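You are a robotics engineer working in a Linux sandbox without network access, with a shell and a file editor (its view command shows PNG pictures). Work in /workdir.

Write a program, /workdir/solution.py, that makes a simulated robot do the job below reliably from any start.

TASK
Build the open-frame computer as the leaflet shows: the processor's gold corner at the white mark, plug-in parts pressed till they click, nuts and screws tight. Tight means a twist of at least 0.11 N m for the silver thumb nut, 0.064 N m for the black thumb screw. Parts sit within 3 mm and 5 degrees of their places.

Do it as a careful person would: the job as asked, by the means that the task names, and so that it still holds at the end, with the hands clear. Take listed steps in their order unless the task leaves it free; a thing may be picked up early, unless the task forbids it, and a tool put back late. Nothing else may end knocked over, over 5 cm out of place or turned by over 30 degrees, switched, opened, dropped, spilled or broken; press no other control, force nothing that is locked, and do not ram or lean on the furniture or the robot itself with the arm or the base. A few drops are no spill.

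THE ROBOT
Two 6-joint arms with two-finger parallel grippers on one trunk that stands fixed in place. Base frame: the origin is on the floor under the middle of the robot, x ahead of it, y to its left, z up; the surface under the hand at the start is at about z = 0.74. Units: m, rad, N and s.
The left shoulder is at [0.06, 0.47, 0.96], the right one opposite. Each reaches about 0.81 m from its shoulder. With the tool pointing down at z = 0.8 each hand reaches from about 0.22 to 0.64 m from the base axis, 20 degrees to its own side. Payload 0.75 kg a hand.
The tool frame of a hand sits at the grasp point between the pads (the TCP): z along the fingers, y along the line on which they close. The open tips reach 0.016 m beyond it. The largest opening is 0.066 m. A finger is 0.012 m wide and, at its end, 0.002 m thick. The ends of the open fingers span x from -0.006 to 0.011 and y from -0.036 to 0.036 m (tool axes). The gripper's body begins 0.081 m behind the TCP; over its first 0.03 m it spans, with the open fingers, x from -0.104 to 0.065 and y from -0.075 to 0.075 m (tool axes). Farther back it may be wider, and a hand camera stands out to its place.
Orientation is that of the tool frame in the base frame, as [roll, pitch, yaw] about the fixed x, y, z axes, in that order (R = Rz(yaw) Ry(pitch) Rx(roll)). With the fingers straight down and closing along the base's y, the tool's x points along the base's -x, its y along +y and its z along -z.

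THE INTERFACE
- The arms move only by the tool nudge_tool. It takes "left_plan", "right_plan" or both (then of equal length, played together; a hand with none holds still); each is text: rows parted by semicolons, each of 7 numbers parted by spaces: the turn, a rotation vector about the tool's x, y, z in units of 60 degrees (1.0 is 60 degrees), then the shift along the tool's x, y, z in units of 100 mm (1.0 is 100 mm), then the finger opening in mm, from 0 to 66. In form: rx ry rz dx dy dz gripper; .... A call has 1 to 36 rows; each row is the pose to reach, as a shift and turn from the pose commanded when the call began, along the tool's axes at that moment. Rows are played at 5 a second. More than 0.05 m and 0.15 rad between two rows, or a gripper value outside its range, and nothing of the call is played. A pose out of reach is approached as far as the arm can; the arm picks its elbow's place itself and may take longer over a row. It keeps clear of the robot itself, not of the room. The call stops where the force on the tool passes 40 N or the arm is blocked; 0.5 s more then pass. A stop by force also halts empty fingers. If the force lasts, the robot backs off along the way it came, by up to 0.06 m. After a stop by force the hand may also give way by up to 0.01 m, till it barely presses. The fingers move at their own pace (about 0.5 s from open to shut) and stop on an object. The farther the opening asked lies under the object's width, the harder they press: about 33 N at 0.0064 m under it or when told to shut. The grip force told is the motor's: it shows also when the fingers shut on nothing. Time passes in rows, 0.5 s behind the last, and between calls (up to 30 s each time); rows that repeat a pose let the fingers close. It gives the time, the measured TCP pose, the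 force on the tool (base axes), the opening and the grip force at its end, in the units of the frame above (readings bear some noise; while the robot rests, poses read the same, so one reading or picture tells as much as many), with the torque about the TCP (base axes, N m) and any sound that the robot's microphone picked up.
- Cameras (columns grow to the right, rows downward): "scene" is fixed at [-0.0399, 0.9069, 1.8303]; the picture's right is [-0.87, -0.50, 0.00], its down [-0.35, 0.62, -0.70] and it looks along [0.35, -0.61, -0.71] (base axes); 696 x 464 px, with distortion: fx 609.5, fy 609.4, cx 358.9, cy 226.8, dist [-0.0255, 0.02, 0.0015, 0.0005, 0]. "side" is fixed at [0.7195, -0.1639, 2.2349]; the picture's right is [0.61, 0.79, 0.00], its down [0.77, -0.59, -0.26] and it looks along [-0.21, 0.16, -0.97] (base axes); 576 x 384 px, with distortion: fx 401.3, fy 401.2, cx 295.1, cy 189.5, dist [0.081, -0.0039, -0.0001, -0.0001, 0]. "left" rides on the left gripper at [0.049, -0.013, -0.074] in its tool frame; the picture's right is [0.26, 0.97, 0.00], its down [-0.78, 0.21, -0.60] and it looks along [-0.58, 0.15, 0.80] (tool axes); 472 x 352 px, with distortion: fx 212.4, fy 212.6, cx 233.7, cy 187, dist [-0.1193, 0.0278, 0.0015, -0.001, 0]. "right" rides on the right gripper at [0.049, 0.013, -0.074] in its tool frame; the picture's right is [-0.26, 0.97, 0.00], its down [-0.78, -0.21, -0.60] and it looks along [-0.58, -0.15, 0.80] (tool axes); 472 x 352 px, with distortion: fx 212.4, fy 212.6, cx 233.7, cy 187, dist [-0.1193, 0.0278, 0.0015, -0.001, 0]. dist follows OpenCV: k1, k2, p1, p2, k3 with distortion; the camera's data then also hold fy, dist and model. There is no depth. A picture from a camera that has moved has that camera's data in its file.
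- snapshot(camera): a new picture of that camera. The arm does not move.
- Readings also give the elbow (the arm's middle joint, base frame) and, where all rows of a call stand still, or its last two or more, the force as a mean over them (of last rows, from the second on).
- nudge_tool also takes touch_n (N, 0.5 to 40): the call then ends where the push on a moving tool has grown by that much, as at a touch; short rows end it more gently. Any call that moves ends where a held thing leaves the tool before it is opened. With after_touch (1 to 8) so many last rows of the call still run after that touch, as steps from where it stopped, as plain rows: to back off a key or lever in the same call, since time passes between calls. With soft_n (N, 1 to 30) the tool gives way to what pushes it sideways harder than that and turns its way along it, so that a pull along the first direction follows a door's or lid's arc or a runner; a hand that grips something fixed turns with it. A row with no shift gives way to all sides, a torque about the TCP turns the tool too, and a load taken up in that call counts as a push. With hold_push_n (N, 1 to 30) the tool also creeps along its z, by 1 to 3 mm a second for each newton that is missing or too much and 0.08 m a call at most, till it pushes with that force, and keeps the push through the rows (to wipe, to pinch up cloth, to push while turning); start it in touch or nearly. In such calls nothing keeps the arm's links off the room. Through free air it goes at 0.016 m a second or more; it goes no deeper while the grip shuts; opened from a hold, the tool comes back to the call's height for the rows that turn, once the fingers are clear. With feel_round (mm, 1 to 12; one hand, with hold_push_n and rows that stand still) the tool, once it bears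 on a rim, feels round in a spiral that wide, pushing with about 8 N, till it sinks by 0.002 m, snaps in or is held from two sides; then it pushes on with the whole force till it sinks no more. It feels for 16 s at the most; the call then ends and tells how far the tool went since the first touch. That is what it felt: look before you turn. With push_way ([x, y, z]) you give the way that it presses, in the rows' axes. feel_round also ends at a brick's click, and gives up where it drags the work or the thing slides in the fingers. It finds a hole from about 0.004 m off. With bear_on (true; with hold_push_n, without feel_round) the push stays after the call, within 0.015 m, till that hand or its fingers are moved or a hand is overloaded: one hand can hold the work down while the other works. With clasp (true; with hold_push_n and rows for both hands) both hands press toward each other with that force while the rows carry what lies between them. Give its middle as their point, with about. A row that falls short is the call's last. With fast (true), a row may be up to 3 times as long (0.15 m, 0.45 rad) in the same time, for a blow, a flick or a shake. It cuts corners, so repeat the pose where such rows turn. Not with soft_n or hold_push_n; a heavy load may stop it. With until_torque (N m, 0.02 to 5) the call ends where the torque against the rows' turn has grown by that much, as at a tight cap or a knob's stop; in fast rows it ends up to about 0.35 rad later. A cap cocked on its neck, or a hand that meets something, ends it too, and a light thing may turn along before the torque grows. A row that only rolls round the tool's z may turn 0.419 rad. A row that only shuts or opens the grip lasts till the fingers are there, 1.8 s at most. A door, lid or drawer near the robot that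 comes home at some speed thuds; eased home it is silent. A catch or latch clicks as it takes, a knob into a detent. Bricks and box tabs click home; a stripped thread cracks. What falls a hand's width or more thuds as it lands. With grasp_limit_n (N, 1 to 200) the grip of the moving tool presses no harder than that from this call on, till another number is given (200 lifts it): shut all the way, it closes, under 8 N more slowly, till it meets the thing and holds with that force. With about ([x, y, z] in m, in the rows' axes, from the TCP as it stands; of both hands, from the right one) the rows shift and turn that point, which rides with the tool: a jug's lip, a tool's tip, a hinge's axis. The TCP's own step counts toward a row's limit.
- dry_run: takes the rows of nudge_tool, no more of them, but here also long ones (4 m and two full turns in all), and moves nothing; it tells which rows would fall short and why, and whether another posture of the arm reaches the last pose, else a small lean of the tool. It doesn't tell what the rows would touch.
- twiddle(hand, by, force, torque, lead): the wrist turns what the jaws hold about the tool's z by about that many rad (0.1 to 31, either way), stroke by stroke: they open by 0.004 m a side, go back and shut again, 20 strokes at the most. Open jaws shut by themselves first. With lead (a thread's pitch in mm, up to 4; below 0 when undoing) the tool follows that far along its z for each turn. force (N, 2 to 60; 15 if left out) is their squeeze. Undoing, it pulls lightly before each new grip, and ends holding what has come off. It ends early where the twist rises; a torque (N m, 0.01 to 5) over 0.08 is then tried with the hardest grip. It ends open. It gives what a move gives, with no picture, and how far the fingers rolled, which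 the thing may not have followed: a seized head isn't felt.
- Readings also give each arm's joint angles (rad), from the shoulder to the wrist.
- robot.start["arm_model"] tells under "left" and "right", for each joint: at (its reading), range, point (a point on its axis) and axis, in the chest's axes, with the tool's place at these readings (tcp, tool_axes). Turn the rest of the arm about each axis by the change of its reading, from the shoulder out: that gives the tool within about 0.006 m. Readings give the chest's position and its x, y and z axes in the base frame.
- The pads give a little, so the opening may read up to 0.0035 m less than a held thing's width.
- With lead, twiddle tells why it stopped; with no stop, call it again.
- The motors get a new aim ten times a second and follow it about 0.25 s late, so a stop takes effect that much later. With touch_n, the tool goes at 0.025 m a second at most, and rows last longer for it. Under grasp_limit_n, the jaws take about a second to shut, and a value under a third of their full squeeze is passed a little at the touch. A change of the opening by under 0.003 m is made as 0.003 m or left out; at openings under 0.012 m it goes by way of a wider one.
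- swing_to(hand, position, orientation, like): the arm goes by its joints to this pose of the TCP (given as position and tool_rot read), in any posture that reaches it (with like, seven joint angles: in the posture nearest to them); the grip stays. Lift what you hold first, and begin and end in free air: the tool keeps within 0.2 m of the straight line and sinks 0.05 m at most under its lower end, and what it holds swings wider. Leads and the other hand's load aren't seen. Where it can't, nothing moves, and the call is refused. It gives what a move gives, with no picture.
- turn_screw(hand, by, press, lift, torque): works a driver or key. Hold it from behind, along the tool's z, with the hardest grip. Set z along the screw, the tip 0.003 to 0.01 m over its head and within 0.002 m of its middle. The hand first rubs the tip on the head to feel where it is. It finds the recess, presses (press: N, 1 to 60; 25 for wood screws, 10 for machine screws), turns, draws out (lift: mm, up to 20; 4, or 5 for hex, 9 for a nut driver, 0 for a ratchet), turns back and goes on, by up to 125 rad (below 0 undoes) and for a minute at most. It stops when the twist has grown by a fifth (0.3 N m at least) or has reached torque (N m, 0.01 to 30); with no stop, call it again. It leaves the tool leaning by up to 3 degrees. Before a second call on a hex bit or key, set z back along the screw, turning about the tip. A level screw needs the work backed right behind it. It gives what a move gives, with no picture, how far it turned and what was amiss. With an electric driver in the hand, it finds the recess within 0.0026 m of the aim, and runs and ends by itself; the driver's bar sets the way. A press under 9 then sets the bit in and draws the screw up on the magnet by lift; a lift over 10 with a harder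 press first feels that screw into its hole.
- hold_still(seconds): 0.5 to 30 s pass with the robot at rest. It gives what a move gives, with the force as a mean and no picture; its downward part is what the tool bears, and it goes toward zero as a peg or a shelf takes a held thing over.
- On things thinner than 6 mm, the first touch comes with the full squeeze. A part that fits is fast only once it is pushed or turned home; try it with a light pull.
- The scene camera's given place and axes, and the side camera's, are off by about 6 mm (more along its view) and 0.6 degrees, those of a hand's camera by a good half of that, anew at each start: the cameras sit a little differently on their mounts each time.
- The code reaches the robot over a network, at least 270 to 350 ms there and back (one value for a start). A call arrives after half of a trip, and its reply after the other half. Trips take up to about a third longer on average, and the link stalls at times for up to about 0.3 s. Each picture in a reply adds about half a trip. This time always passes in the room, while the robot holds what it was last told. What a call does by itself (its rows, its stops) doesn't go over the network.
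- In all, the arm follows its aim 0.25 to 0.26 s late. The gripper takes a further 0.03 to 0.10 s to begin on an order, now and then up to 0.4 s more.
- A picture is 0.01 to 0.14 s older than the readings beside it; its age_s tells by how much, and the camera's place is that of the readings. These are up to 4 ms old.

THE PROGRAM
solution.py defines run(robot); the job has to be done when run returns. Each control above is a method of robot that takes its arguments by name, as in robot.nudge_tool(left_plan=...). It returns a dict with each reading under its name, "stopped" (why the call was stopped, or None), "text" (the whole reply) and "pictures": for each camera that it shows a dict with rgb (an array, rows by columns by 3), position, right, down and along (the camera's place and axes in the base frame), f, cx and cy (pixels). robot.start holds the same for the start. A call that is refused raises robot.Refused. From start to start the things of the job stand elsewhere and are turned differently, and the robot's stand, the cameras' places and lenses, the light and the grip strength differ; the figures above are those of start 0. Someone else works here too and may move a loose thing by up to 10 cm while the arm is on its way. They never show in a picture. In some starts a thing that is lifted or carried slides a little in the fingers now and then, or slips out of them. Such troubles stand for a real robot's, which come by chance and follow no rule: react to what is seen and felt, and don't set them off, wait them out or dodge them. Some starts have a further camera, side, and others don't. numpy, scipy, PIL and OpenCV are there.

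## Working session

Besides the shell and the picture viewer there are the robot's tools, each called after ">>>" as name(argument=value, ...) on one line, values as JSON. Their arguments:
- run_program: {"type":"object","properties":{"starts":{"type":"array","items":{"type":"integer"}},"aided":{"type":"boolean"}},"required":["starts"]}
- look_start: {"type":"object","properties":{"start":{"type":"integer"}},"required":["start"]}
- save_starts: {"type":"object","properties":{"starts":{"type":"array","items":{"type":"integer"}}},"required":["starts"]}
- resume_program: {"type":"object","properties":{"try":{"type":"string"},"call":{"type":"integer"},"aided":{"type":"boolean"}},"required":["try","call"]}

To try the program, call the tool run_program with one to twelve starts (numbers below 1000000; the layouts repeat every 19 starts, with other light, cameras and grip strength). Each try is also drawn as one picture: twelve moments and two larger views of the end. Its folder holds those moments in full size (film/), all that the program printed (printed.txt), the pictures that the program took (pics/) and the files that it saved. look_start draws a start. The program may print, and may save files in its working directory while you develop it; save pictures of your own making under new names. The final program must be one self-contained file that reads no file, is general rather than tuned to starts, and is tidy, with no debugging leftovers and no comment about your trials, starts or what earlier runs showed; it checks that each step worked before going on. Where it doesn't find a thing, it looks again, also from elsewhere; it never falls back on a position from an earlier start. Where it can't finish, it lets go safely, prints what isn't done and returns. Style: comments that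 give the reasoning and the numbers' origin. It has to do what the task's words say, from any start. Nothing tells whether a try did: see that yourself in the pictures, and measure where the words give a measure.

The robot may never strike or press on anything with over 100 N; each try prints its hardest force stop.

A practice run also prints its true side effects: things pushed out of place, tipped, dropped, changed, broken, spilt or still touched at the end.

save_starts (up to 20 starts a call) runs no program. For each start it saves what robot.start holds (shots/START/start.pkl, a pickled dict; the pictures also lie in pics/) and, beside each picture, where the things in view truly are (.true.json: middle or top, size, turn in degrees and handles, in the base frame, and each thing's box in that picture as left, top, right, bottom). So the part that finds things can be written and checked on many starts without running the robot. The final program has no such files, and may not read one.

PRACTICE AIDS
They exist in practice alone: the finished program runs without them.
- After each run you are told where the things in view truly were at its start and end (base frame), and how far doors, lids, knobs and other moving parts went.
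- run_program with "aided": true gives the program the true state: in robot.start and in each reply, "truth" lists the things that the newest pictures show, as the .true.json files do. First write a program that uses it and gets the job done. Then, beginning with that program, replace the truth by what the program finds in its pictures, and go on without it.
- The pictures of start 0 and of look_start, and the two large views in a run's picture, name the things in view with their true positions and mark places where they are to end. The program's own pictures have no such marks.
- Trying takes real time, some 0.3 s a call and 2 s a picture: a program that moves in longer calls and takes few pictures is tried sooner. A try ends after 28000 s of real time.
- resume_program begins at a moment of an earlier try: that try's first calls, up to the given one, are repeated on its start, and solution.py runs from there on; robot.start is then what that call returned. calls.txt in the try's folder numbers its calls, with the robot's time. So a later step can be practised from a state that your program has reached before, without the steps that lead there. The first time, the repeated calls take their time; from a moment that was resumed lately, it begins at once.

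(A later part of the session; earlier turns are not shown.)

```bash
cd /workdir; cat src/d_vision.py src/e_filter.py
```

```text
# ----------------------------------------------------------------------------------------------
# Pictures, and fitting a shape's edges to them.
# ----------------------------------------------------------------------------------------------

def opponent(rgb):
    """Log brightness and two log colour ratios: a change of light only shifts the first."""
    r, g, b = np.moveaxis(np.log(np.asarray(rgb, np.float32) + 12), -1, 0)
    return np.stack([(r + g + b) / 3, 1.2 * (r - g), 0.6 * (r + g) - 1.2 * b], -1)


def camera_pose(picture):
    axes = np.c_[picture['right'], picture['down'], picture['along']]
    return pose(Rotation.from_matrix(axes).as_matrix(), picture['position'])


class View:
    """A picture without its lens distortion. T is the camera's pose, scene the (shape, pose) pairs in it."""

    def __init__(self, picture):
        height, width = picture['rgb'].shape[:2]
        self.f = picture['f']
        # Barrel distortion squeezes the rim, so the straightened picture needs a border.
        border = 48 if picture['dist'][0] < -0.05 else 0
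        self.size = np.array([width, height]) + 2 * border
        self.middle = np.array([picture['cx'], picture['cy']]) + border
        raw = np.array([[self.f, 0, picture['cx']], [0, picture['fy'], picture['cy']], [0, 0, 1]])
        flat = np.array([[self.f, 0, self.middle[0]], [0, self.f, self.middle[1]], [0, 0, 1]])
        u, v = cv2.initUndistortRectifyMap(raw, np.array(picture['dist'], float), None, flat,
                                           tuple(map(int, self.size)), cv2.CV_32FC1)
        self.rgb = cv2.remap(picture['rgb'], u, v, cv2.INTER_CUBIC, borderMode=cv2.BORDER_REPLICATE)
        self.valid = (u > 2) & (v > 2) & (u < width - 3) & (v < height - 3)
        self.image = opponent(self.rgb)
        self.T, self.scene = camera_pose(picture), {}

    def project(self, points):
        """Pixels and depths of points given in the base frame."""
        p = (points - self.T[:3, 3]) @ self.T[:3, :3]
        return p[..., :2] / np.maximum(p[..., 2:], 1e-3) * self.f + self.middle, p[..., 2]

    def rays(self, pixels):
        """Directions in the base frame, one unit of depth long."""
        flat = (pixels - self.middle) / self.f
        return np.concatenate([flat, np.ones_like(flat[..., :1])], -1) @ self.T[:3, :3].T

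    def lookup(self, plane, pixels):
        u, v = (np.clip(np.rint(pixels[..., a]), 0, self.size[a] - 1).astype(int) for a in (0, 1))
        return plane[v, u]

    def inside(self, pixels):
        return self.lookup(self.valid, pixels) & (pixels >= 0).all(-1) & (pixels < self.size).all(-1)

    def cast(self, pixels, scene):
        """What the scene shows at these pixels: depth, index of the thing (-1: none), material, normal."""
        rays = self.rays(pixels.reshape(-1, 2))
        lengths = np.linalg.norm(rays, axis=1)
        depth, thing = np.full(len(rays), np.inf), np.full(len(rays), -1)
        material, normal = np.zeros(len(rays), int), np.zeros((len(rays), 3))
        for n, (shape, T) in enumerate(scene.values()):
            to_centre = apply(T, shape.centre) - self.T[:3, 3]
            gap = to_centre @ to_centre - shape.radius ** 2
            near = np.nonzero(rays @ to_centre >= (lengths * np.sqrt(gap) if gap > 0 else -np.inf))[0]
            for part in np.array_split(near, 1 + len(near) // 20000) if len(near) else ():
                i, t, solid, face = shape.cast(apply(inv(T), self.T[:3, 3]), rays[part] @ T[:3, :3])
                front = t < depth[part[i]]
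                i = part[i[front]]
                depth[i], thing[i], material[i] = t[front], n, shape.material[solid[front]]
                normal[i] = face[front] @ T[:3, :3].T
        size = pixels.shape[:-1]
        return depth.reshape(size), thing.reshape(size), material.reshape(size), normal.reshape(*size, 3)


def shaded(material, normal):
    """Expected colours: the light comes from above, so upright faces are about a third darker."""
    return COLOUR[material] - (0.35 * (1 - np.maximum(normal[..., 2:], -0.5)) * X).astype(np.float32)


class Edges:
    """The visible edge points of one thing, each with how well the picture fits at offsets across it."""
    HALF, RANGE = 6, 16  # samples on each side: of the expected profile, of the search

    def __init__(self, view, name, T, step, most=700):
        shape = view.scene[name][0]
        scene = {**view.scene, name: (shape, T)}
        self.step = step
        facing = np.einsum('nkd,nd->nk', shape.edge_faces, apply(inv(T), view.T[:3, 3]) - shape.edge_point) > 0
        sharp = (shape.edge_faces[:, 0] * shape.edge_faces[:, 1]).sum(1) < 0.85
        k = np.nonzero(np.where(sharp, facing.any(1), facing[:, 0] != facing[:, 1]))[0]
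        points = apply(T, shape.edge_point[k])
        pixels, depth = view.project(points)
        along = view.project(points + shape.edge_step[k] @ T[:3, :3].T)[0] - pixels
        length = np.linalg.norm(along, axis=1) * (view.inside(pixels) & (depth > 0.02))
        pitch = max(3, 2 * step, length.sum() / (2.5 * most))
        keep = np.nonzero(shape.edge_rank[k] < length / pitch)[0]
        seen = view.cast(pixels[keep], scene)[0] > depth[keep] - 0.7 * MM
        keep = keep[seen]
        along = along[keep] / length[keep, None]
        across = along[:, ::-1] * [1, -1]

        offsets = (np.arange(2 * self.HALF) - self.HALF + 0.5) * step
        far, thing, material, normal = view.cast(pixels[keep, None] + offsets[:, None] * across[:, None], scene)
        own = thing == list(scene).index(name)
        a, b = self.HALF - 1, self.HALF
        same = material[:, a] == material[:, b]
        real = (own[:, a] | own[:, b]) & ~(same & ((normal[:, a] * normal[:, b]).sum(1) > 0.9))
        # Where a hand passes in front, its rough outline could be taken for the thing's.
        real &= ~(~own & (material == MATERIAL['hand']) & (far < depth[keep, None] + 3 * MM)).any(1)
        keep, along, across = keep[real], along[real], across[real]
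        self.index, self.pixels, self.across = k[keep], pixels[keep], across
        self.count = len(keep)
        if self.count == 0:
            return
        # An edge counts by the contrast that it should have; a faint one may show either way round.
        expected = shaded(material[real], normal[real])
        contrast = np.linalg.norm(expected[:, b] - expected[:, a], axis=1)
        self.unsure = (same | SHINY[material[:, a]] | SHINY[material[:, b]])[real]
        self.unsure |= np.abs(expected[:, b, 0] - expected[:, a, 0]) < 0.3
        self.weight = np.clip(contrast / 0.7, 0.2, 1) * np.where(same[real], 0.5, 1)
        self.match(view, along, expected)

        # Pixels across the edge for each metre that the point moves, then for each change of the pose.
        flat = (self.pixels - view.middle) / view.f
        self.pull = np.c_[across, -(across * flat).sum(1)] @ view.T[:3, :3].T * (view.f / depth[keep, None])
        self.J = np.c_[self.pull, np.cross(points[keep] - T[:3, 3], self.pull)]

    def match(self, view, along, expected):
        """Correlates the expected change of colour across each edge with the picture's, at every offset."""
        step, reach = self.step, self.HALF + self.RANGE
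        offsets = (np.arange(2 * reach) - reach + 0.5) * step
        line = self.pixels[:, None] + offsets[:, None] * self.across[:, None]
        image = cv2.GaussianBlur(view.image, (0, 0), max(0.5, 0.8 * step))
        profile = sum(cv2.remap(image, (line + along[:, None] * s * max(1, step)).astype(np.float32), None,
                                cv2.INTER_LINEAR, borderMode=cv2.BORDER_REPLICATE) for s in (-1, 0, 1)) / 3
        slope = np.lib.stride_tricks.sliding_window_view(np.diff(profile, axis=1), 2 * self.HALF - 1, axis=1)
        taps = np.arange(2 * self.HALF - 1) - self.HALF + 1
        window, blur = np.exp(-taps ** 2 / 32), max(1, 0.95 / step)
        # The cameras blur hue about twice as much as brightness.
        wanted = np.stack([gaussian_filter1d(np.diff(expected[..., c], axis=1), max(blur, width / step), axis=1, mode='constant')
                           for c, width in enumerate((0, 1.5, 1.5))], -1)
        bump = np.exp(-taps ** 2 / (2 * blur ** 2))
        # A contrast of about 0.12 in log units is where an edge begins to stand out of the grain.
        energy = np.sqrt(np.einsum('nsct,t->ns', slope ** 2, window) + 0.12 ** 2 / (3.5 * blur))

        def matched(channels):
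            pattern = wanted[..., channels]
            return (np.einsum('nsct,ntc->ns', slope[:, :, channels], pattern * window[:, None])
                    / np.sqrt(np.einsum('ntc,t->n', pattern ** 2, window) + 0.03 ** 2)[:, None])
        # Where it is unsure which side is brighter, any step of brightness will do if the hue does not speak against it.
        hue = matched(slice(1, 3))
        loose = (slope[:, :, 0] @ (bump * window)) ** 2 / (bump ** 2 @ window) + hue * np.abs(hue)
        fit = np.maximum(matched(slice(0, 3)), np.sqrt(np.maximum(loose, 0)) * self.unsure[:, None])
        self.fit = np.clip(fit / energy, 0, 1) ** 3

        # The nearest peak of the fit for each offset, to a fraction of a sample.
        f, grid = self.fit, np.arange(2 * self.RANGE + 1)
        left, mid, right = f[:, :-2], f[:, 1:-1], f[:, 2:]
        top = (mid >= left) & (mid > right) & (mid > 0.1)
        self.peak_at = (grid[1:-1] - self.RANGE + 0.5 * (right - left) / (2 * mid - left - right + 1e-6)) * step
        self.peak = mid * top

    def score(self, changes):
        """The summed fit after each of many changes of the pose."""
        k = np.rint(changes @ self.J.T / self.step).astype(int) + self.RANGE
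        inside = (k >= 0) & (k <= 2 * self.RANGE)
        return np.where(inside, self.fit[np.arange(self.count), np.clip(k, 0, 2 * self.RANGE)], 0.1) @ self.weight

    def targets(self, offsets, width):
        """For points at these offsets: the offset of the edge that each belongs to, and how sure that is."""
        vote = self.peak * np.exp(-0.5 * np.minimum(((self.peak_at - offsets[:, None]) / width) ** 2, 60))
        best = (np.arange(self.count), vote.argmax(1))
        return self.peak_at[best], vote[best] * self.weight


class Fit:
    """The pose of one thing in one view, from a guess T with covariance cov."""
    # Neighbouring edge points err alike, so each counts as if it were good to only this many pixels.
    PIXEL = 1.6

    def __init__(self, view, name, T, cov):
        self.T, self.info, self.quality, self.weight = T, np.zeros((6, 6)), 0.0, 0.0
        prior = np.linalg.inv(cov)
        edges = Edges(view, name, T, 1.0, 300)
        if edges.count < 8:
            return
        doubt = np.sqrt(np.einsum('ni,ij,nj->n', edges.J, cov, edges.J).mean())
        steps = [s for s, least in ((3.0, 14), (2.0, 6), (1.0, 1.5)) if doubt > least] + [0.7, 0.5]
        for step in steps:
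            edges = Edges(view, name, self.T, step, 400 if step >= 1 else 700)
            if edges.count < 8:
                self.T, self.info = T, np.zeros((6, 6))
                return
            so_far = change(T, self.T)
            starts = self.scatter(edges, prior, so_far) if step >= 1 else [np.zeros(6)]
            results = [self.polish(edges, prior, so_far, d) for d in starts]
            _, d, self.info, sure = max(results, key=lambda r: r[0])
            self.T = changed(self.T, d)
        self.weight = edges.weight.sum()
        self.quality = sure.sum() / self.weight

    @staticmethod
    def scatter(edges, prior, so_far):
        """Random changes within the prior and the edges' search range; the best are starts for polishing."""
        cov = np.linalg.inv(prior + edges.J.T @ edges.J / edges.count / (0.3 * edges.RANGE * edges.step) ** 2)
        root = np.linalg.cholesky(cov)
        best = np.zeros((1, 6))
        for size in (1.2, 0.5, 0.25):
            tries = np.vstack([best, best[RANDOM.integers(len(best), size=700)]
                               + RANDOM.normal(size=(700, 6)) @ root.T * size])
            merit = edges.score(tries) - np.einsum('ni,ij,nj->n', tries + so_far, prior, tries + so_far)
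            best = tries[np.argsort(-merit)[:12]]
        return [np.zeros(6), *best[:9:3]]

    def polish(self, edges, prior, so_far, d):
        for width in np.array([2.5, 2, 1.6, 1.4, 1.2, 1.2]) * max(edges.step, 0.7):
            target, sure = edges.targets(edges.J @ d, width)
            weighted = edges.J.T * sure / (self.PIXEL * max(edges.step, 1)) ** 2
            info = weighted @ edges.J
            d = np.linalg.solve(info + prior, weighted @ target - prior @ so_far)
        return sure.sum() - (d + so_far) @ prior @ (d + so_far), d, info, sure


# ----------------------------------------------------------------------------------------------
# Finding a thing whose pose is not known: by how well its colours explain the pictures.
# ----------------------------------------------------------------------------------------------

class Evidence:
    """For each pixel: how much better (log odds) a material explains it than the known scene does."""
    CELL = 3  # the known scene is drawn this much coarser than the picture

    def __init__(self, view):
        self.view, self.T, self.gains = view, view.T, {}
        self.image = cv2.GaussianBlur(view.image, (0, 0), 0.6)
        # The picture's own spread of colours stands for whatever else may be in it.
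        bins = np.clip((self.image - [2.4, -2.4, -2.4]) / [0.2, 0.12, 0.12], 0, 39).astype(int) @ [1600, 40, 1]
        counts = np.bincount(bins[view.valid], minlength=64000).reshape(40, 40, 40) / view.valid.sum()
        for axis in range(3):
            counts = gaussian_filter1d(counts, 1.5, axis)
        self.anything = np.log(counts.ravel() / (0.2 * 0.12 ** 2) + 0.01).astype(np.float32)[bins]

        cells = np.stack(np.meshgrid(*(np.arange(self.CELL // 2, n, self.CELL) for n in view.size)), -1).astype(float)
        depth, thing, material, _ = view.cast(cells, view.scene)
        self.depth = self.enlarged(cv2.erode(np.minimum(depth, 9).astype(np.float32), np.ones((2, 2))))
        self.depth[~view.valid] = 0
        self.known = self.anything - 2.5 * self.enlarged((thing >= 0).astype(np.float32))
        for m in np.unique(material[thing >= 0]):
            near = self.enlarged(cv2.dilate((material == m).astype(np.uint8), np.ones((3, 3)))) > 0
            self.known[near] = np.maximum(self.known[near], self.likeness(m, self.image[near]))

    def enlarged(self, cells):
        return cv2.resize(cells, tuple(map(int, self.view.size)), interpolation=cv2.INTER_NEAREST)

    @staticmethod
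    def likeness(material, colours):
        """Log density of colours on a material. Shade makes it darker, and the darker, the greyer it reads."""
        mean, (bright, hue) = COLOUR[material], SCATTER[material]
        light = colours[..., 0] - mean[0]
        vivid = np.maximum(1 - 12 * np.exp(-colours[..., :1]), 0.2) / (1 - 12 * np.exp(-mean[0]))
        off = (light / np.where(light < 0, 2 * bright, bright)) ** 2
        off += (((colours[..., 1:] - mean[1:] * vivid) / [hue, 1.4 * hue]) ** 2).sum(-1)
        return -3.5 * np.log1p(off / 5) - np.log(33 * bright * hue ** 2)

    def gain(self, material):
        if material not in self.gains:
            # Metal may mirror what lies round it, so it is never ruled out for looking like its background.
            gain = np.maximum(self.likeness(material, self.image), self.anything - 3.5) - self.known
            self.gains[material] = np.clip(gain, -0.7 if SHINY[material] else -3, 3).astype(np.float32)
        return self.gains[material]

    def at(self, points, materials):
        """The gains at points (..., n, 3) of these materials, the points' depths, and which of them are in sight."""
        p = ((points - self.T[:3, 3]) @ self.T[:3, :3]).astype(np.float32)
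        depth = np.maximum(p[..., 2], 0.02)
        u, v = (np.clip(p[..., a] / depth * self.view.f + self.view.middle[a] + 0.5, 0, self.view.size[a] - 1).astype(int)
                for a in (0, 1))
        gains = np.empty_like(depth)
        for m in np.unique(materials):
            gains[..., materials == m] = self.gain(m)[v[..., materials == m], u[..., materials == m]]
        return gains, depth, depth < self.depth[v, u] + 0.012

    def score(self, shape, poses):
        """For each pose: the summed gain over the pixels that the shape covers, and their number."""
        points, normals, materials, area, ways, visible = shape.samples
        eye = apply(inv(poses), self.T[:3, 3])
        gains, depth, seen = self.at(apply(poses, points), materials)
        facing = np.maximum(eye @ normals.T - (points * normals).sum(1), 0)
        pixels = facing * area * self.view.f ** 2 / depth ** 3 * seen * visible[((eye - shape.centre) @ ways.T).argmax(1)]
        return (gains * pixels).sum(1), pixels.sum(1)


def resting(shape, R, xy, lift):
    """Poses with these turns, the shape's middle over xy and its lowest point this high above the table."""
    middle = R @ shape.centre
    return pose(R, np.c_[xy - middle[:, :2], TABLE + lift - (R[:, 2] @ shape.outline.T).min(1)])


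def apart(part, poses, T):
    """How far (in its radii) a part in each of these poses is from pose T, given its symmetry."""
    shape = part.shape
    marks = shape.centre + shape.radius * (np.array([Z, -Z]) if part.round else np.vstack([np.eye(3), -np.eye(3)]))
    gaps = apply(poses, marks)[..., None, :, :] - apply(T @ part.likes, marks)
    return np.linalg.norm(gaps, axis=-1).max(-1).min(-1) / shape.radius


def distinct(part, poses, count):
    """The first few poses that differ clearly from those before them."""
    kept, free = [], np.ones(len(poses), bool)
    while free.any() and len(kept) < count:
        kept.append(free.argmax())
        free &= apart(part, poses, poses[kept[-1]]) > 0.45
    return kept


def seeds(shape, evidence, region, count):
    """Places in region ((x, y) to (x, y)) where a shape's colours gather, seen at about the height of its middle."""
    step = max(2 * MM, shape.radius / 12)
    grid = np.stack(np.meshgrid(*(np.arange(a, b, step) for a, b in zip(*region))), -1)
    points = np.insert(grid, 2, TABLE + 4 * MM + (shape.high.max(0) - shape.low.min(0)).min() / 2, axis=2)[..., None, :]
    materials = np.unique(shape.samples[2])
    heat, sights = 0, 1
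    for e in evidence:
        gains, _, seen = e.at(np.repeat(points, len(materials), 2), materials)
        heat, sights = heat + gains.max(2) * seen[..., 0], sights + seen[..., 0]
    # A patch that is much larger than the thing, like the floor beyond the table, is no sign of it.
    heat, size = heat / sights, shape.radius / step
    heat = cv2.GaussianBlur(heat, (0, 0), 0.3 * size) - 0.7 * np.maximum(cv2.GaussianBlur(heat, (0, 0), 1.2 * size), 0)
    peaks = heat >= cv2.dilate(heat, np.ones((int(size) | 1,) * 2))
    return grid[peaks][np.argsort(-heat[peaks])[:count]]


def search(part, evidence, seed, count, yaws):
    """The likeliest poses of a part near a seed, with their scores."""
    shape = part.shape

    def merit(poses):
        # Near views count by the area seen, not by their many pixels.
        return sum(e.score(shape, poses)[0] * (norm(poses[0, :3, 3] - e.T[:3, 3]) / e.view.f) ** 2
                   for e in evidence) / (np.pi * shape.radius ** 2)

    turns = np.array([rz(yaw) @ aligning(up, Z) for up in part.rests
                      for yaw in (yaws[:1] if part.round and abs(up[2]) > 0.99 else yaws)])
    R = np.tile(turns, (1 + 500 // len(turns), 1, 1))
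    xy = seed + RANDOM.normal(size=(len(R), 2)) * 0.2 * shape.radius
    lift = RANDOM.uniform(0, 6 * MM, len(R)) * part.loose
    # Each of the best climbs by ever smaller random steps, while the field narrows.
    for size, climbers in ((1, 4), (0.8, 3), (0.6, 2), (0.45, 2), (0.3, 1), (0.2, 1), (0.12, 1), (0, 1)):
        poses = resting(shape, R, xy, lift)
        scores = merit(poses)
        order = np.argsort(-scores)
        order = order[distinct(part, poses[order], climbers * count)]
        k = np.repeat(order, 90 // (climbers + 2))
        noise = RANDOM.normal(size=(len(k), 6)) * size * (np.diff(k, prepend=-1) == 0)[:, None]
        R = turn(noise[:, :3] * [0.1 * part.loose, 0.1 * part.loose, 0.15]) @ R[k]
        xy = xy[k] + noise[:, 3:5] * 0.15 * shape.radius
        lift = np.clip(lift[k] + noise[:, 5] * 0.1 * shape.radius * part.loose, 0, max(8 * MM, 0.1 * shape.radius))
    return [(scores[k], poses[k]) for k in order]


# ----------------------------------------------------------------------------------------------
# One Kalman filter holds all that is uncertain: the arms' errors, the cameras' mounts and the
# things' poses. Errors that a part and its place share then cancel when the two are compared.
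# ----------------------------------------------------------------------------------------------

REST = spread(0.8, 0.25)  # the part of a hand's error that its joints' steady offsets leave over
FIT = spread(0.15, 0.15)  # what the shapes' own errors add to every fit


class Estimate:
    """A pose or six plain numbers, with its rows in the filter."""

    def __init__(self, value, first, size):
        self.value, self.rows = value, slice(first, first + 6)
        self.J = np.eye(size)[self.rows]


class Filter:
    SIZE = 6 * 26

    def __init__(self):
        self.estimates, self.P = [], np.zeros((self.SIZE, self.SIZE))

    def new(self, value, cov):
        estimate = Estimate(value, 6 * len(self.estimates), self.SIZE)
        self.estimates.append(estimate)
        self.loosen(estimate, cov)
        return estimate

    def loosen(self, estimate, cov):
        self.P[estimate.rows, estimate.rows] += cov

    def redefine(self, estimate, value, J, cov):
        """Gives an estimate a new value, whose error is J times the old errors plus fresh noise."""
        rows = J @ self.P
        own = rows @ J.T + cov
        self.P[estimate.rows], self.P[:, estimate.rows] = rows, rows.T
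        self.P[estimate.rows, estimate.rows] = own
        estimate.value = value

    def saved(self):
        return self.P.copy(), [e.value for e in self.estimates]

    def restore(self, saved):
        self.P = saved[0].copy()
        for e, value in zip(self.estimates, saved[1]):
            e.value = value

    def doubt(self, J):
        return J @ self.P @ J.T

    def update(self, J, cov, d, info):
        """Something that depends on the errors by J, and had covariance cov, was corrected by d with this information."""
        gain = self.P @ J.T @ np.linalg.inv(cov)
        self.P -= gain @ (cov - np.linalg.inv(np.linalg.inv(cov) + info)) @ gain.T
        self.P = (self.P + self.P.T) / 2
        step = gain @ d
        for e in self.estimates:
            e.value = e.value + step[e.rows] if e.value.ndim == 1 else changed(e.value, step[e.rows])
```

```bash
cd /workdir; cat src/f_arm.py src/g_bench.py src/h_moves.py
```

```text
# ----------------------------------------------------------------------------------------------
# An arm: its kinematics, where its hand truly is, and how to make its soft joints go somewhere.
# ----------------------------------------------------------------------------------------------

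class Trouble(Exception):
    """A step did not work."""


class Stopped(Trouble):
    """A move ended early."""


class Link:
    """Passes calls on to the robot, and keeps count of the catches that it hears take and let go."""

    def __init__(self, robot):
        self.robot, self.start, self.clicks, self.pops = robot, robot.start, 0, 0

    def call(self, control, **arguments):
        try:
            reply = getattr(self.robot, control)(**arguments)
        except self.robot.Refused as refusal:
            raise Trouble(f'the robot refused a move: {refusal}') from refusal
        heard = str(reply.get('heard'))
        self.clicks += heard.count('snap') + heard.count('click')
        self.pops += heard.count('pop')
        return reply


class Arm:
    # From robot.start['arm_model']: the upper arm is 0.3 m long with a 0.0595 m crank, the forearm
    # 0.3 m, and the TCP lies 0.2 m beyond the wrist. The joints are waist, shoulder, elbow, forearm
    # roll, wrist bend and wrist roll.
    UPPER, CRANK, FORE, HAND = np.hypot(0.0595, 0.3), np.arctan2(0.0595, 0.3), 0.3, 0.2
    OPEN = 66 * MM
    # Their ranges, less a margin; the elbow and the wrist are also kept from going straight.
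    LOW = np.array([-1.9, -1.7, 0.5, -2.95, 0.25, -2.95])
    HIGH = np.array([1.9, 1.15, 2.9, 2.95, 2.1, 2.95])
    # Measured on the joints (rad): how far each gives for 1 N m, and the half width of its friction.
    # The signs let the joints' shares of a wobble largely cancel at the hand.
    GIVE = np.array([9, 7, 9, 25, 22, 55]) * 1e-3
    FRICTION = np.array([8, 18, -18, -10, 10, -10]) * 1e-3
    # Fitted to the rest positions across the workspace: each joint's sag for the upper arm, forearm and hand.
    SAG = np.array([[0, 52, 0, 0, 0, 0], [0, 43, 37, 0, 0, 0], [0, 3, 4, 8.5, 6.7, 0]]) * 1e-3

    def __init__(self, link, side, belief):
        self.link, self.side, self.belief = link, side, belief
        self.sign = 1 if side == 'left' else -1
        self.shoulder = np.array([0.06, 0.47 * self.sign, 0.96])
        self.held, self.reply = None, link.start
        self.q = self.ik(self.reading())
        self.width, self.opening = link.start[side + '_width'], self.OPEN
        # The readings are off mainly by a steady angle at each joint; the rest changes with the posture.
        self.offsets = belief.new(np.zeros(6), np.diag((np.array([1.2, 1.2, 1.2, 2.5, 1.8, 2.5]) * DEG) ** 2))
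        self.rest = belief.new(np.zeros(6), REST)
        self.mount = belief.new(inv(self.reading()) @ camera_pose(link.start['pictures'][side]), spread(3, 0.4))
        self.command = self.fk(self.q - self.sag(self.q))

    def links(self, q):
        """For joint angles: the turns of the waist, the forearm, the rolled forearm and the tool; the elbow, the wrist."""
        q = np.moveaxis(q, -1, 0)
        waist = spin(2, q[0])
        fore = waist @ spin(1, q[1] + q[2])
        rolled = fore @ spin(2, q[3])
        elbow = self.shoulder + (waist @ spin(1, q[1] + self.CRANK))[..., 2] * self.UPPER
        return waist, fore, rolled, rolled @ spin(1, q[4]) @ spin(2, q[5]), elbow, elbow + fore[..., 2] * self.FORE

    def fk(self, q):
        *_, tool, _, wrist = self.links(q)
        return pose(tool, wrist + tool[..., 2] * self.HAND)

    def ik(self, T):
        """The elbow-up posture; a pose out of reach gets a straight elbow, which is outside LOW."""
        w = T[..., :3, 3] - T[..., :3, 2] * self.HAND - self.shoulder
        bend = np.arccos(np.clip(((w ** 2).sum(-1) - self.UPPER ** 2 - self.FORE ** 2) / (2 * self.UPPER * self.FORE), -1, 1))
        heading = np.arctan2(w[..., 1], w[..., 0])
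        lean = (np.arctan2(np.hypot(w[..., 0], w[..., 1]), w[..., 2])
                - np.arctan2(self.FORE * np.sin(bend), self.UPPER + self.FORE * np.cos(bend)))
        M = (spin(2, heading) @ spin(1, lean + bend)).swapaxes(-1, -2) @ T[..., :3, :3]
        return np.stack([heading, lean - self.CRANK, bend + self.CRANK, np.arctan2(M[..., 1, 2], M[..., 0, 2]),
                         np.arccos(np.clip(M[..., 2, 2], -1, 1)), np.arctan2(M[..., 2, 1], -M[..., 2, 0])], -1)

    def jacobian(self, q):
        waist, fore, rolled, tool, elbow, wrist = self.links(q)
        axes = np.array([Z, waist[:, 1], waist[:, 1], fore[:, 2], rolled[:, 1], tool[:, 2]])
        levers = wrist + tool[:, 2] * self.HAND - [self.shoulder, self.shoulder, elbow, wrist, wrist, wrist]
        return np.vstack([np.cross(axes, levers).T, axes.T])

    def leeway(self, q):
        return np.minimum(q - self.LOW, self.HIGH - q).min(-1)

    def reading(self):
        return pose(Rotation.from_euler('xyz', self.reply[self.side + '_tool_rot']).as_matrix(),
                    self.reply[self.side + '_position'])

    def hand_at(self, q):
        """Where the hand truly is when the joints read q."""
        return changed(self.fk(q + self.offsets.value), self.rest.value)

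    def joints_for(self, hand):
        return self.ik(changed(hand, -self.rest.value)) - self.offsets.value

    @property
    def hand(self):
        return self.hand_at(self.q)

    @property
    def tip(self):
        return apply(self.hand, TIP)

    def errors(self, q):
        """How the hand's true pose depends on the filter's errors."""
        return self.jacobian(q) @ self.offsets.J + self.rest.J

    def carried(self, estimate, q):
        """The same for something that rides with the hand."""
        R = self.hand_at(q)[:3, :3]
        return lever(R @ estimate.value[:3, 3]) @ self.errors(q) + both(R) @ estimate.J

    def take(self, reply):
        """Takes in new readings. The unsteady part of the error is a new one after some 0.15 m or 0.6 rad."""
        before, self.reply = self.fk(self.q), reply
        self.q, self.width = self.ik(self.reading()), reply[self.side + '_width']
        step = change(before, self.reading())
        kept = np.exp(-norm(step[:3]) / 0.15 - norm(step[3:]) / 0.6)
        self.belief.redefine(self.rest, self.rest.value * kept, self.rest.J * kept, REST * (1 - kept ** 2))
        if self.held:
            self.belief.loosen(self.held.estimate, spread(0.5, 0.7) * (1 - kept))

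    def sag(self, q):
        """How far the joints rest beyond their command, under the weight of the arm and of what it holds."""
        *_, tool, elbow, wrist = self.links(q)
        J = self.jacobian(q)
        moments = np.cross([elbow - self.shoulder, wrist - elbow, tool[:, 2]], -Z) @ J[3:]
        sag = (self.SAG * moments).sum(0)
        if self.held:
            weight = -Z * 9.81 * self.held.part.mass
            arm = tool @ apply(self.held.estimate.value, self.held.part.centre)
            sag += self.GIVE * (J.T @ np.r_[weight, np.cross(arm, weight)])
        return sag

    def wobbling(self, rows, size, fade=6):
        """The rows with a wobble that fades out after them. It shakes each joint to the middle of its friction."""
        sizes = np.r_[np.ones(len(rows)), 1 - np.arange(1, fade + 1) / fade] * size
        return [*rows, *[rows[-1]] * fade] + self.FRICTION * (sizes * (-1) ** np.arange(len(sizes)))[:, None]

    def resync(self, share=1.0):
        """After a wobble in free air the joints rest at their command plus the sag, which tells what the command is."""
        self.command = changed(self.command, share * change(self.command, self.fk(self.q - self.sag(self.q))))

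    def play(self, joints, opening=None, **options):
        """Sends commanded joint angles as rows, 36 to a call."""
        self.opening = self.opening if opening is None else opening
        poses = [self.command]
        for T in self.fk(np.array(joints)):
            back = change(T, poses[-1])
            count = 1 + int(max(norm(back[:3]) / 0.049, norm(back[3:]) / 0.148))  # the longest row allowed
            poses += list(changed(T, np.arange(count)[::-1, None] / count * back))
        poses = np.array(poses[1:])
        for first in range(0, len(poses), 36):
            steps = inv(self.command) @ poses[first:first + 36]
            self.send(turn_of(steps[:, :3, :3]), steps[:, :3, 3], **options)

    def roll(self, angle, opening, step=0.41, **options):
        """Brings the fingers to an opening, then turns the wrist alone, by up to step in a row."""
        self.opening = opening
        turns = np.linspace(0, angle, int(abs(angle) / step) + 2)[:, None] * Z
        self.send(turns, 0 * turns, **options)

    def send(self, turns, shifts, **options):
        rows = np.c_[turns / (60 * DEG), shifts / 0.1, [round(self.opening / MM, 2)] * len(turns)]
        plan = '; '.join(' '.join(f'{number:.6f}' for number in row) for row in rows)
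        self.take(self.link.call('nudge_tool', **{self.side + '_plan': plan}, **options))
        self.command = self.command @ pose(turn(turns[-1]), shifts[-1])
        if self.reply['stopped']:
            self.command = self.reading()
            raise Stopped(self.reply['stopped'])

    def hover(self):
        """Asks for just the pose that the arm is in, so that it pushes on nothing."""
        self.play([self.q - self.sag(self.q)])


# ----------------------------------------------------------------------------------------------
# The bench: what lies where, as the hands' cameras have seen it.
# ----------------------------------------------------------------------------------------------

class Thing:
    def __init__(self, name, belief):
        self.name, self.kind = name, name.rstrip(' 12')
        self.estimate = belief.new(np.eye(4), 0)  # in the base frame; in the tool frame while an arm holds it
        self.found, self.arm = False, None

    @property
    def part(self):
        return PARTS[self.kind]

    @property
    def T(self):
        return self.arm.hand @ self.estimate.value if self.arm else self.estimate.value

    @property
    def J(self):
        return self.arm.carried(self.estimate, self.arm.q) if self.arm else self.estimate.J


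class Bench:
    def __init__(self, robot):
        self.link, self.belief = Link(robot), Filter()
        self.arms = [Arm(self.link, side, self.belief) for side in ('left', 'right')]
        names = [kind + number for kind in PARTS for number in ((' 1', ' 2') if kind in ('nut', 'memory', 'screw') else ('',))]
        self.things = {name: Thing(name, self.belief) for name in names}

    def other(self, arm):
        return self.arms[arm is self.arms[0]]

    def view(self, arm, picture=None):
        view = View(picture or self.link.call('snapshot', camera=arm.side)['pictures'][arm.side])
        view.arm, view.q, view.postures = arm, arm.q, [(each, each.q, each.width) for each in self.arms]
        return self.refresh(view)

    def refresh(self, view):
        """Gives a view the latest poses: of its camera, and of every known shape but its own hand's body."""
        view.T = view.arm.hand_at(view.q) @ view.arm.mount.value
        view.scene = {'table': (TABLE_TOP, np.eye(4)), 'stand': (STAND, np.eye(4))}
        view.scene.update({name: (thing.part.shape, thing.T) for name, thing in self.things.items() if thing.found})
        for arm, q, width in view.postures:
            view.scene[arm.side + ' fingers'] = (fingers(round(width / MM * 2) / 2), arm.hand_at(q))
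            if arm is not view.arm:
                view.scene['other hand'] = (BODY, arm.hand_at(q))
        return view

    def fit(self, view, name, J):
        """Fits a shape whose pose has the errors J; returns the fit and the means to take it into the filter."""
        T = self.refresh(view).scene[name][1]
        carry = lever(T[:3, 3] - view.T[:3, 3])
        J = J - carry @ view.arm.carried(view.arm.mount, view.q)
        # The filter no longer holds the unsteady error of a hand that has moved on since the picture.
        cov = self.belief.doubt(J) + FIT + (0 if view.q is view.arm.q else 2 * carry @ REST @ carry.T)
        fit = Fit(view, name, T, cov)
        return fit, lambda: self.belief.update(J, cov, change(T, fit.T), fit.info)

    def track(self, thing, view, least=0.16):
        """Corrects a thing's pose by a view, if it fits there; returns the fit."""
        fit, accept = self.fit(view, thing.name, thing.J)
        if fit.quality > least:
            accept()
        return fit

    def track_fingers(self, view):
        """The fingers in a hand's own picture tell how its camera sits."""
        fit, accept = self.fit(view, view.arm.side + ' fingers', view.arm.errors(view.q))
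        if fit.quality > 0.2:
            accept()
        return fit

    def put(self, thing, T, cov, J=None):
        """Says where a loose thing is."""
        thing.found = True
        self.belief.redefine(thing.estimate, T, thing.estimate.J * 0 if J is None else J, cov)

    def put_on(self, thing, base, local, cov):
        T = base.T @ local
        self.put(thing, T, cov, lever(T[:3, 3] - base.T[:3, 3]) @ base.J)


# ----------------------------------------------------------------------------------------------
# Moving about: what is free, a way there, and rows that the soft joints follow closely.
# ----------------------------------------------------------------------------------------------

LIMB = Shape(rod('hand', (0, 0), 38, (-30, 330), sides=8))


@functools.lru_cache(maxsize=8)
def hand_cloud(opening_mm):
    """Points on the hand, each with the room that it needs: the fingertips none, the far parts more."""
    finger = Shape(FINGER + PAD)
    tip, root = finger.cloud(4 * MM), finger.cloud(10 * MM)
    one = np.vstack([tip[tip[:, 2] > 0], root[root[:, 2] <= 0]]) + Y * opening_mm / 2 * MM
    points = np.vstack([one, one * [1, -1, 1], BODY.cloud(22 * MM)])
    return points, np.clip(-points[:, 2] * 0.06, 0, 8 * MM)


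def effort(q):
    """A price for a posture: the arm is clumsy with a nearly straight elbow or wrist, and near its limits."""
    leeway = np.minimum(q - Arm.LOW, Arm.HIGH - q)
    return np.where(leeway.min(-1) > 0, np.exp(-np.maximum(leeway, 0) / 0.25) @ [1, 1, 1.5, 1, 1.5, 1], np.inf)


def travel(a, b):
    """About how many seconds lie between two postures."""
    return (np.abs(b - a) * [2.2, 2, 1.6, 1.4, 1.4, 1.4]).max(-1)


class Mover(Bench):
    SAFE = 18 * MM  # the room kept on the way, where the ends allow it

    def __init__(self, robot):
        super().__init__(robot)
        self.floor = TABLE + 0.15  # nothing on the bench is taller; lowered once the bench has been seen

    def obstacles(self, arm, skip=(), other=True):
        found = [(STAND, np.eye(4))] + [(t.part.shape, t.T) for t in self.things.values() if t.found and t.arm is not arm and t not in skip]
        if other:
            other = self.other(arm)
            *_, elbow, wrist = other.links(other.q)
            found += [(BODY, other.hand), (fingers(round(other.width / MM)), other.hand),
                      *((LIMB, pose(aligning(Z, b - a), a)) for a, b in ((other.shoulder, elbow), (elbow, wrist)))]
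        return found

    def room(self, points, needs, obstacles):
        """For each set of points: the least gap, less what each point needs, to the table and the obstacles."""
        flat = points.reshape(-1, 3).astype(np.float32)
        # There may be a wall beyond the ends of the stand.
        gap = np.minimum(np.minimum(flat[:, 2] - self.floor, 0.635 - np.abs(flat[:, 1])), Shape.REACH)
        for shape, T in obstacles:
            corners = apply(T, shape.outline)
            low, high = corners.min(0) - Shape.REACH, corners.max(0) + Shape.REACH
            near = np.nonzero(flat[:, 2] < high[2])[0]
            near = near[((flat[near] > low) & (flat[near] < high)).all(1)]
            if len(near):
                gap[near] = np.minimum(gap[near], shape.gap(apply(inv(T), flat[near])))
        return (gap.reshape(points.shape[:-1]) - needs).min(-1)

    def hand_room(self, arm, q, opening, obstacles, load=None):
        """The same for the arm in each of these postures; load is more points that ride with the hand."""
        points, needs = hand_cloud(round(opening / MM))
        if load is not None:
            points, needs = np.vstack([points, load]), np.r_[needs, np.zeros(len(load))]
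        points = apply(arm.hand_at(q), points)
        *_, elbow, wrist = arm.links(q)
        forearm = elbow[:, None] + np.linspace(0.3, 1, 8)[:, None] * (wrist - elbow)[:, None]
        # The hand must also miss its own upper arm.
        upper = (elbow - arm.shoulder)[:, None]
        offset = points[:, ::4] - arm.shoulder
        along = np.clip((offset * upper).sum(2, keepdims=True) / arm.UPPER ** 2, 0, 1)
        return np.minimum.reduce([self.room(points, needs, obstacles), self.room(forearm, 0, obstacles) * 3 - 60 * MM,
                                  np.linalg.norm(offset - along * upper, axis=2).min(1) - 60 * MM])

    def path_room(self, arm, path):
        load = apply(arm.held.estimate.value, arm.held.part.cloud) if arm.held else None
        return self.hand_room(arm, path, arm.width, self.obstacles(arm), load)

    @staticmethod
    def through(postures, seconds=0.06):
        """Postures close together along straight lines in the joints."""
        return np.vstack([postures[:1]] + [np.linspace(a, b, int(travel(a, b) / seconds) + 2)[1:]
                                           for a, b in zip(postures, postures[1:])])

    def is_free(self, arm, postures, end_rooms, safe):
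        for seconds in (0.35, 0.06):
            path = self.through(postures, seconds)
            gone = np.r_[0, np.cumsum(travel(path[:-1], path[1:]))]
            gained = np.maximum(np.array([gone, gone[-1] - gone]) - 0.25, 0) * 1.5 * safe
            wanted = np.minimum((end_rooms[:, None] + gained).min(0) - 2 * MM, safe)
            if (self.path_room(arm, path) < wanted).any():
                return False
        return True

    def rising(self, arm, q):
        """Postures 2 cm apart that take the hand up: aslant where something is close, and inward as far as the reach calls for."""
        heights, T = np.arange(0, 0.21, 0.02)[:, None, None], arm.fk(q)
        inward = unit((arm.shoulder - T[:3, 3]) * [1, 1, 0]) * np.arange(0, 0.2, 0.005)[:, None]
        best = None
        for slant in (0 * X, *(rz(np.arange(0, 360, 45)) @ X / 2)):
            options = arm.ik(moved(T, Z * heights + slant * np.minimum(heights, 0.06) + inward))
            way = [q, *(np.clip(o[np.argmax(o[:, 2] > arm.LOW[2])], arm.LOW, arm.HIGH) for o in options[1:])]
            rooms = np.minimum(self.path_room(arm, self.through(way[:6], 0.08)[1:]), 12 * MM)
            if best is None or rooms.min() + rooms.mean() > best[0]:
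                best = rooms.min() + rooms.mean(), way
            if (np.diff(rooms) > -0.5 * MM).all():
                break
        return best[1]

    def route(self, arm, goal):
        """Postures to pass on a free way to the goal: straight, else over the top, else by a random detour."""
        end_rooms = self.path_room(arm, np.array([arm.q, goal]))
        if self.is_free(arm, [arm.q, goal], end_rooms, self.SAFE):
            return [arm.q, goal]
        ups, downs = self.rising(arm, arm.q), self.rising(arm, goal)
        ways = [ups[:a + 1] + downs[b::-1] for a, b in itertools.product((0, 2, 4, 6, 10), repeat=2)]
        ways.sort(key=lambda way: travel(np.array(way[:-1]), np.array(way[1:])).sum())
        for a, b in RANDOM.integers(11, size=(40, 2)):
            middle = (ups[a] + downs[b]) / 2 + RANDOM.normal(size=6) * [0.4, 0.3, 0.3, 0.5, 0.4, 0.5]
            ways.append([*ups[:a + 1], np.clip(middle, arm.LOW, arm.HIGH), *downs[b::-1]])
        for safe, way in itertools.product((self.SAFE, self.SAFE / 3, 0), ways):
            if self.is_free(arm, way, end_rooms, safe):
                return way
        raise Trouble('no free way for the arm')

    def follow(self, arm, path, speeds, opening=None, wobble=0):
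        """Plays a fine path at these speeds (m a row). Each joint is led by its friction in the way that it goes."""
        poses = arm.fk(path)
        shift = np.linalg.norm(np.diff(poses[:, :3, 3], axis=0), axis=1)
        angle = np.linalg.norm(turn_of(poses[1:, :3, :3] @ poses[:-1, :3, :3].swapaxes(1, 2)), axis=1)
        time = np.maximum(np.maximum(shift / speeds, angle / np.minimum(0.11, speeds * 6)), travel(path[:-1], path[1:]) / 0.25)
        time = np.r_[0, np.cumsum(time + 1e-6)]
        ticks = np.linspace(0, time[-1], int(time[-1]) + 2)
        rows = np.stack([np.interp(ticks, time, joint) for joint in path.T], 1)
        lead = np.tanh(np.diff(rows, axis=0) / 1.5e-3) * np.abs(arm.FRICTION) * 0.75
        rows = [q - arm.sag(q) for q in rows[1:]]
        if wobble:
            rows = arm.wobbling(rows, wobble)
        else:
            rows = [*(rows + lead), rows[-1] + lead[-1], rows[-1]]
        arm.play(rows, opening)

    def go(self, arm, goal, opening=None):
        """To a posture by a free way, slower where there is little room."""
        path = self.through(self.route(arm, goal))
        speeds = np.clip(self.path_room(arm, path)[1:] * 1.8, 10 * MM, 40 * MM)
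        self.follow(arm, path, speeds, opening)

    def park(self, arm):
        """Folds an arm up over its own end of the bench."""
        goal = np.array([0.0, -0.55, 1.9, 0.0, 1.5, 0.0])
        if travel(arm.q, goal) > 0.1:
            self.go(arm, goal)

    def clear_for(self, arm, *places):
        """Takes the other arm away if it is near these places."""
        other = self.other(arm)
        if not other.held and min(norm((other.hand[:3, 3] - place)[:2]) for place in places) < 0.33:
            self.park(other)

    def note(self, *words):
        pass

    def slide(self, arm, hand, speed=12 * MM, opening=None, wobble=0):
        """Takes the hand straight to a pose."""
        step = change(arm.hand, hand)
        shares = np.linspace(0, 1, 3 + int(norm(step[:3]) / (4 * MM) + norm(step[3:]) / 0.03))
        path = arm.joints_for(changed(arm.hand, shares[:, None] * step))
        if arm.leeway(path).min() < -0.15:
            raise Trouble('a straight move is out of reach')
        self.follow(arm, path, speed, opening, wobble)

    def viewpoint(self, arm, target, distance, elevations=(75, 60, 45), points=None, price=None, skip=None, avoid=()):
        """A posture that shows the target in the half of the picture that the fingers leave free."""
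        azimuth, elevation, roll = (a.ravel() * DEG for a in np.meshgrid(np.arange(0, 360, 20), elevations, np.arange(0, 360, 20)))
        R = spin(2, azimuth) @ spin(1, np.pi / 2 + elevation) @ spin(2, roll)
        cameras = pose(R @ aligning([0, -0.25, 1], Z), target - R[..., 2] * distance)
        q = arm.joints_for(cameras @ inv(arm.mount.value))
        cost = effort(q) + 0.3 * travel(arm.q, q) + 0.3 * (elevations[0] * DEG - elevation) + (price(cameras) if price else 0)
        obstacles, best = self.obstacles(arm, [skip]), None
        order = np.argsort(cost)[:np.isfinite(cost).sum()]
        for first in range(0, len(order), 30):
            batch = order[first:first + 30]
            for k in batch[self.hand_room(arm, q[batch], arm.OPEN, self.obstacles(arm) + list(avoid)) > 15 * MM]:
                hidden = 0 if points is None else self.hidden(cameras[k, :3, 3], points, obstacles)
                if best is None or cost[k] + 4 * hidden < best[0]:
                    best = cost[k] + 4 * hidden, q[k]
            if best and (best[0] < cost[batch[-1]] or first > 200):
                break
        if best is None:
            raise Trouble('no place to look from')
        return best[1]

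    @staticmethod
    def hidden(eye, points, obstacles):
        """The share of the points that an eye cannot see."""
        covered = np.zeros(len(points), bool)
        for shape, T in obstacles:
            hit, depth, *_ = shape.cast(apply(inv(T), eye), (points - eye) @ T[:3, :3])
            covered[hit[depth < 0.96]] = True
        return covered.mean()
```

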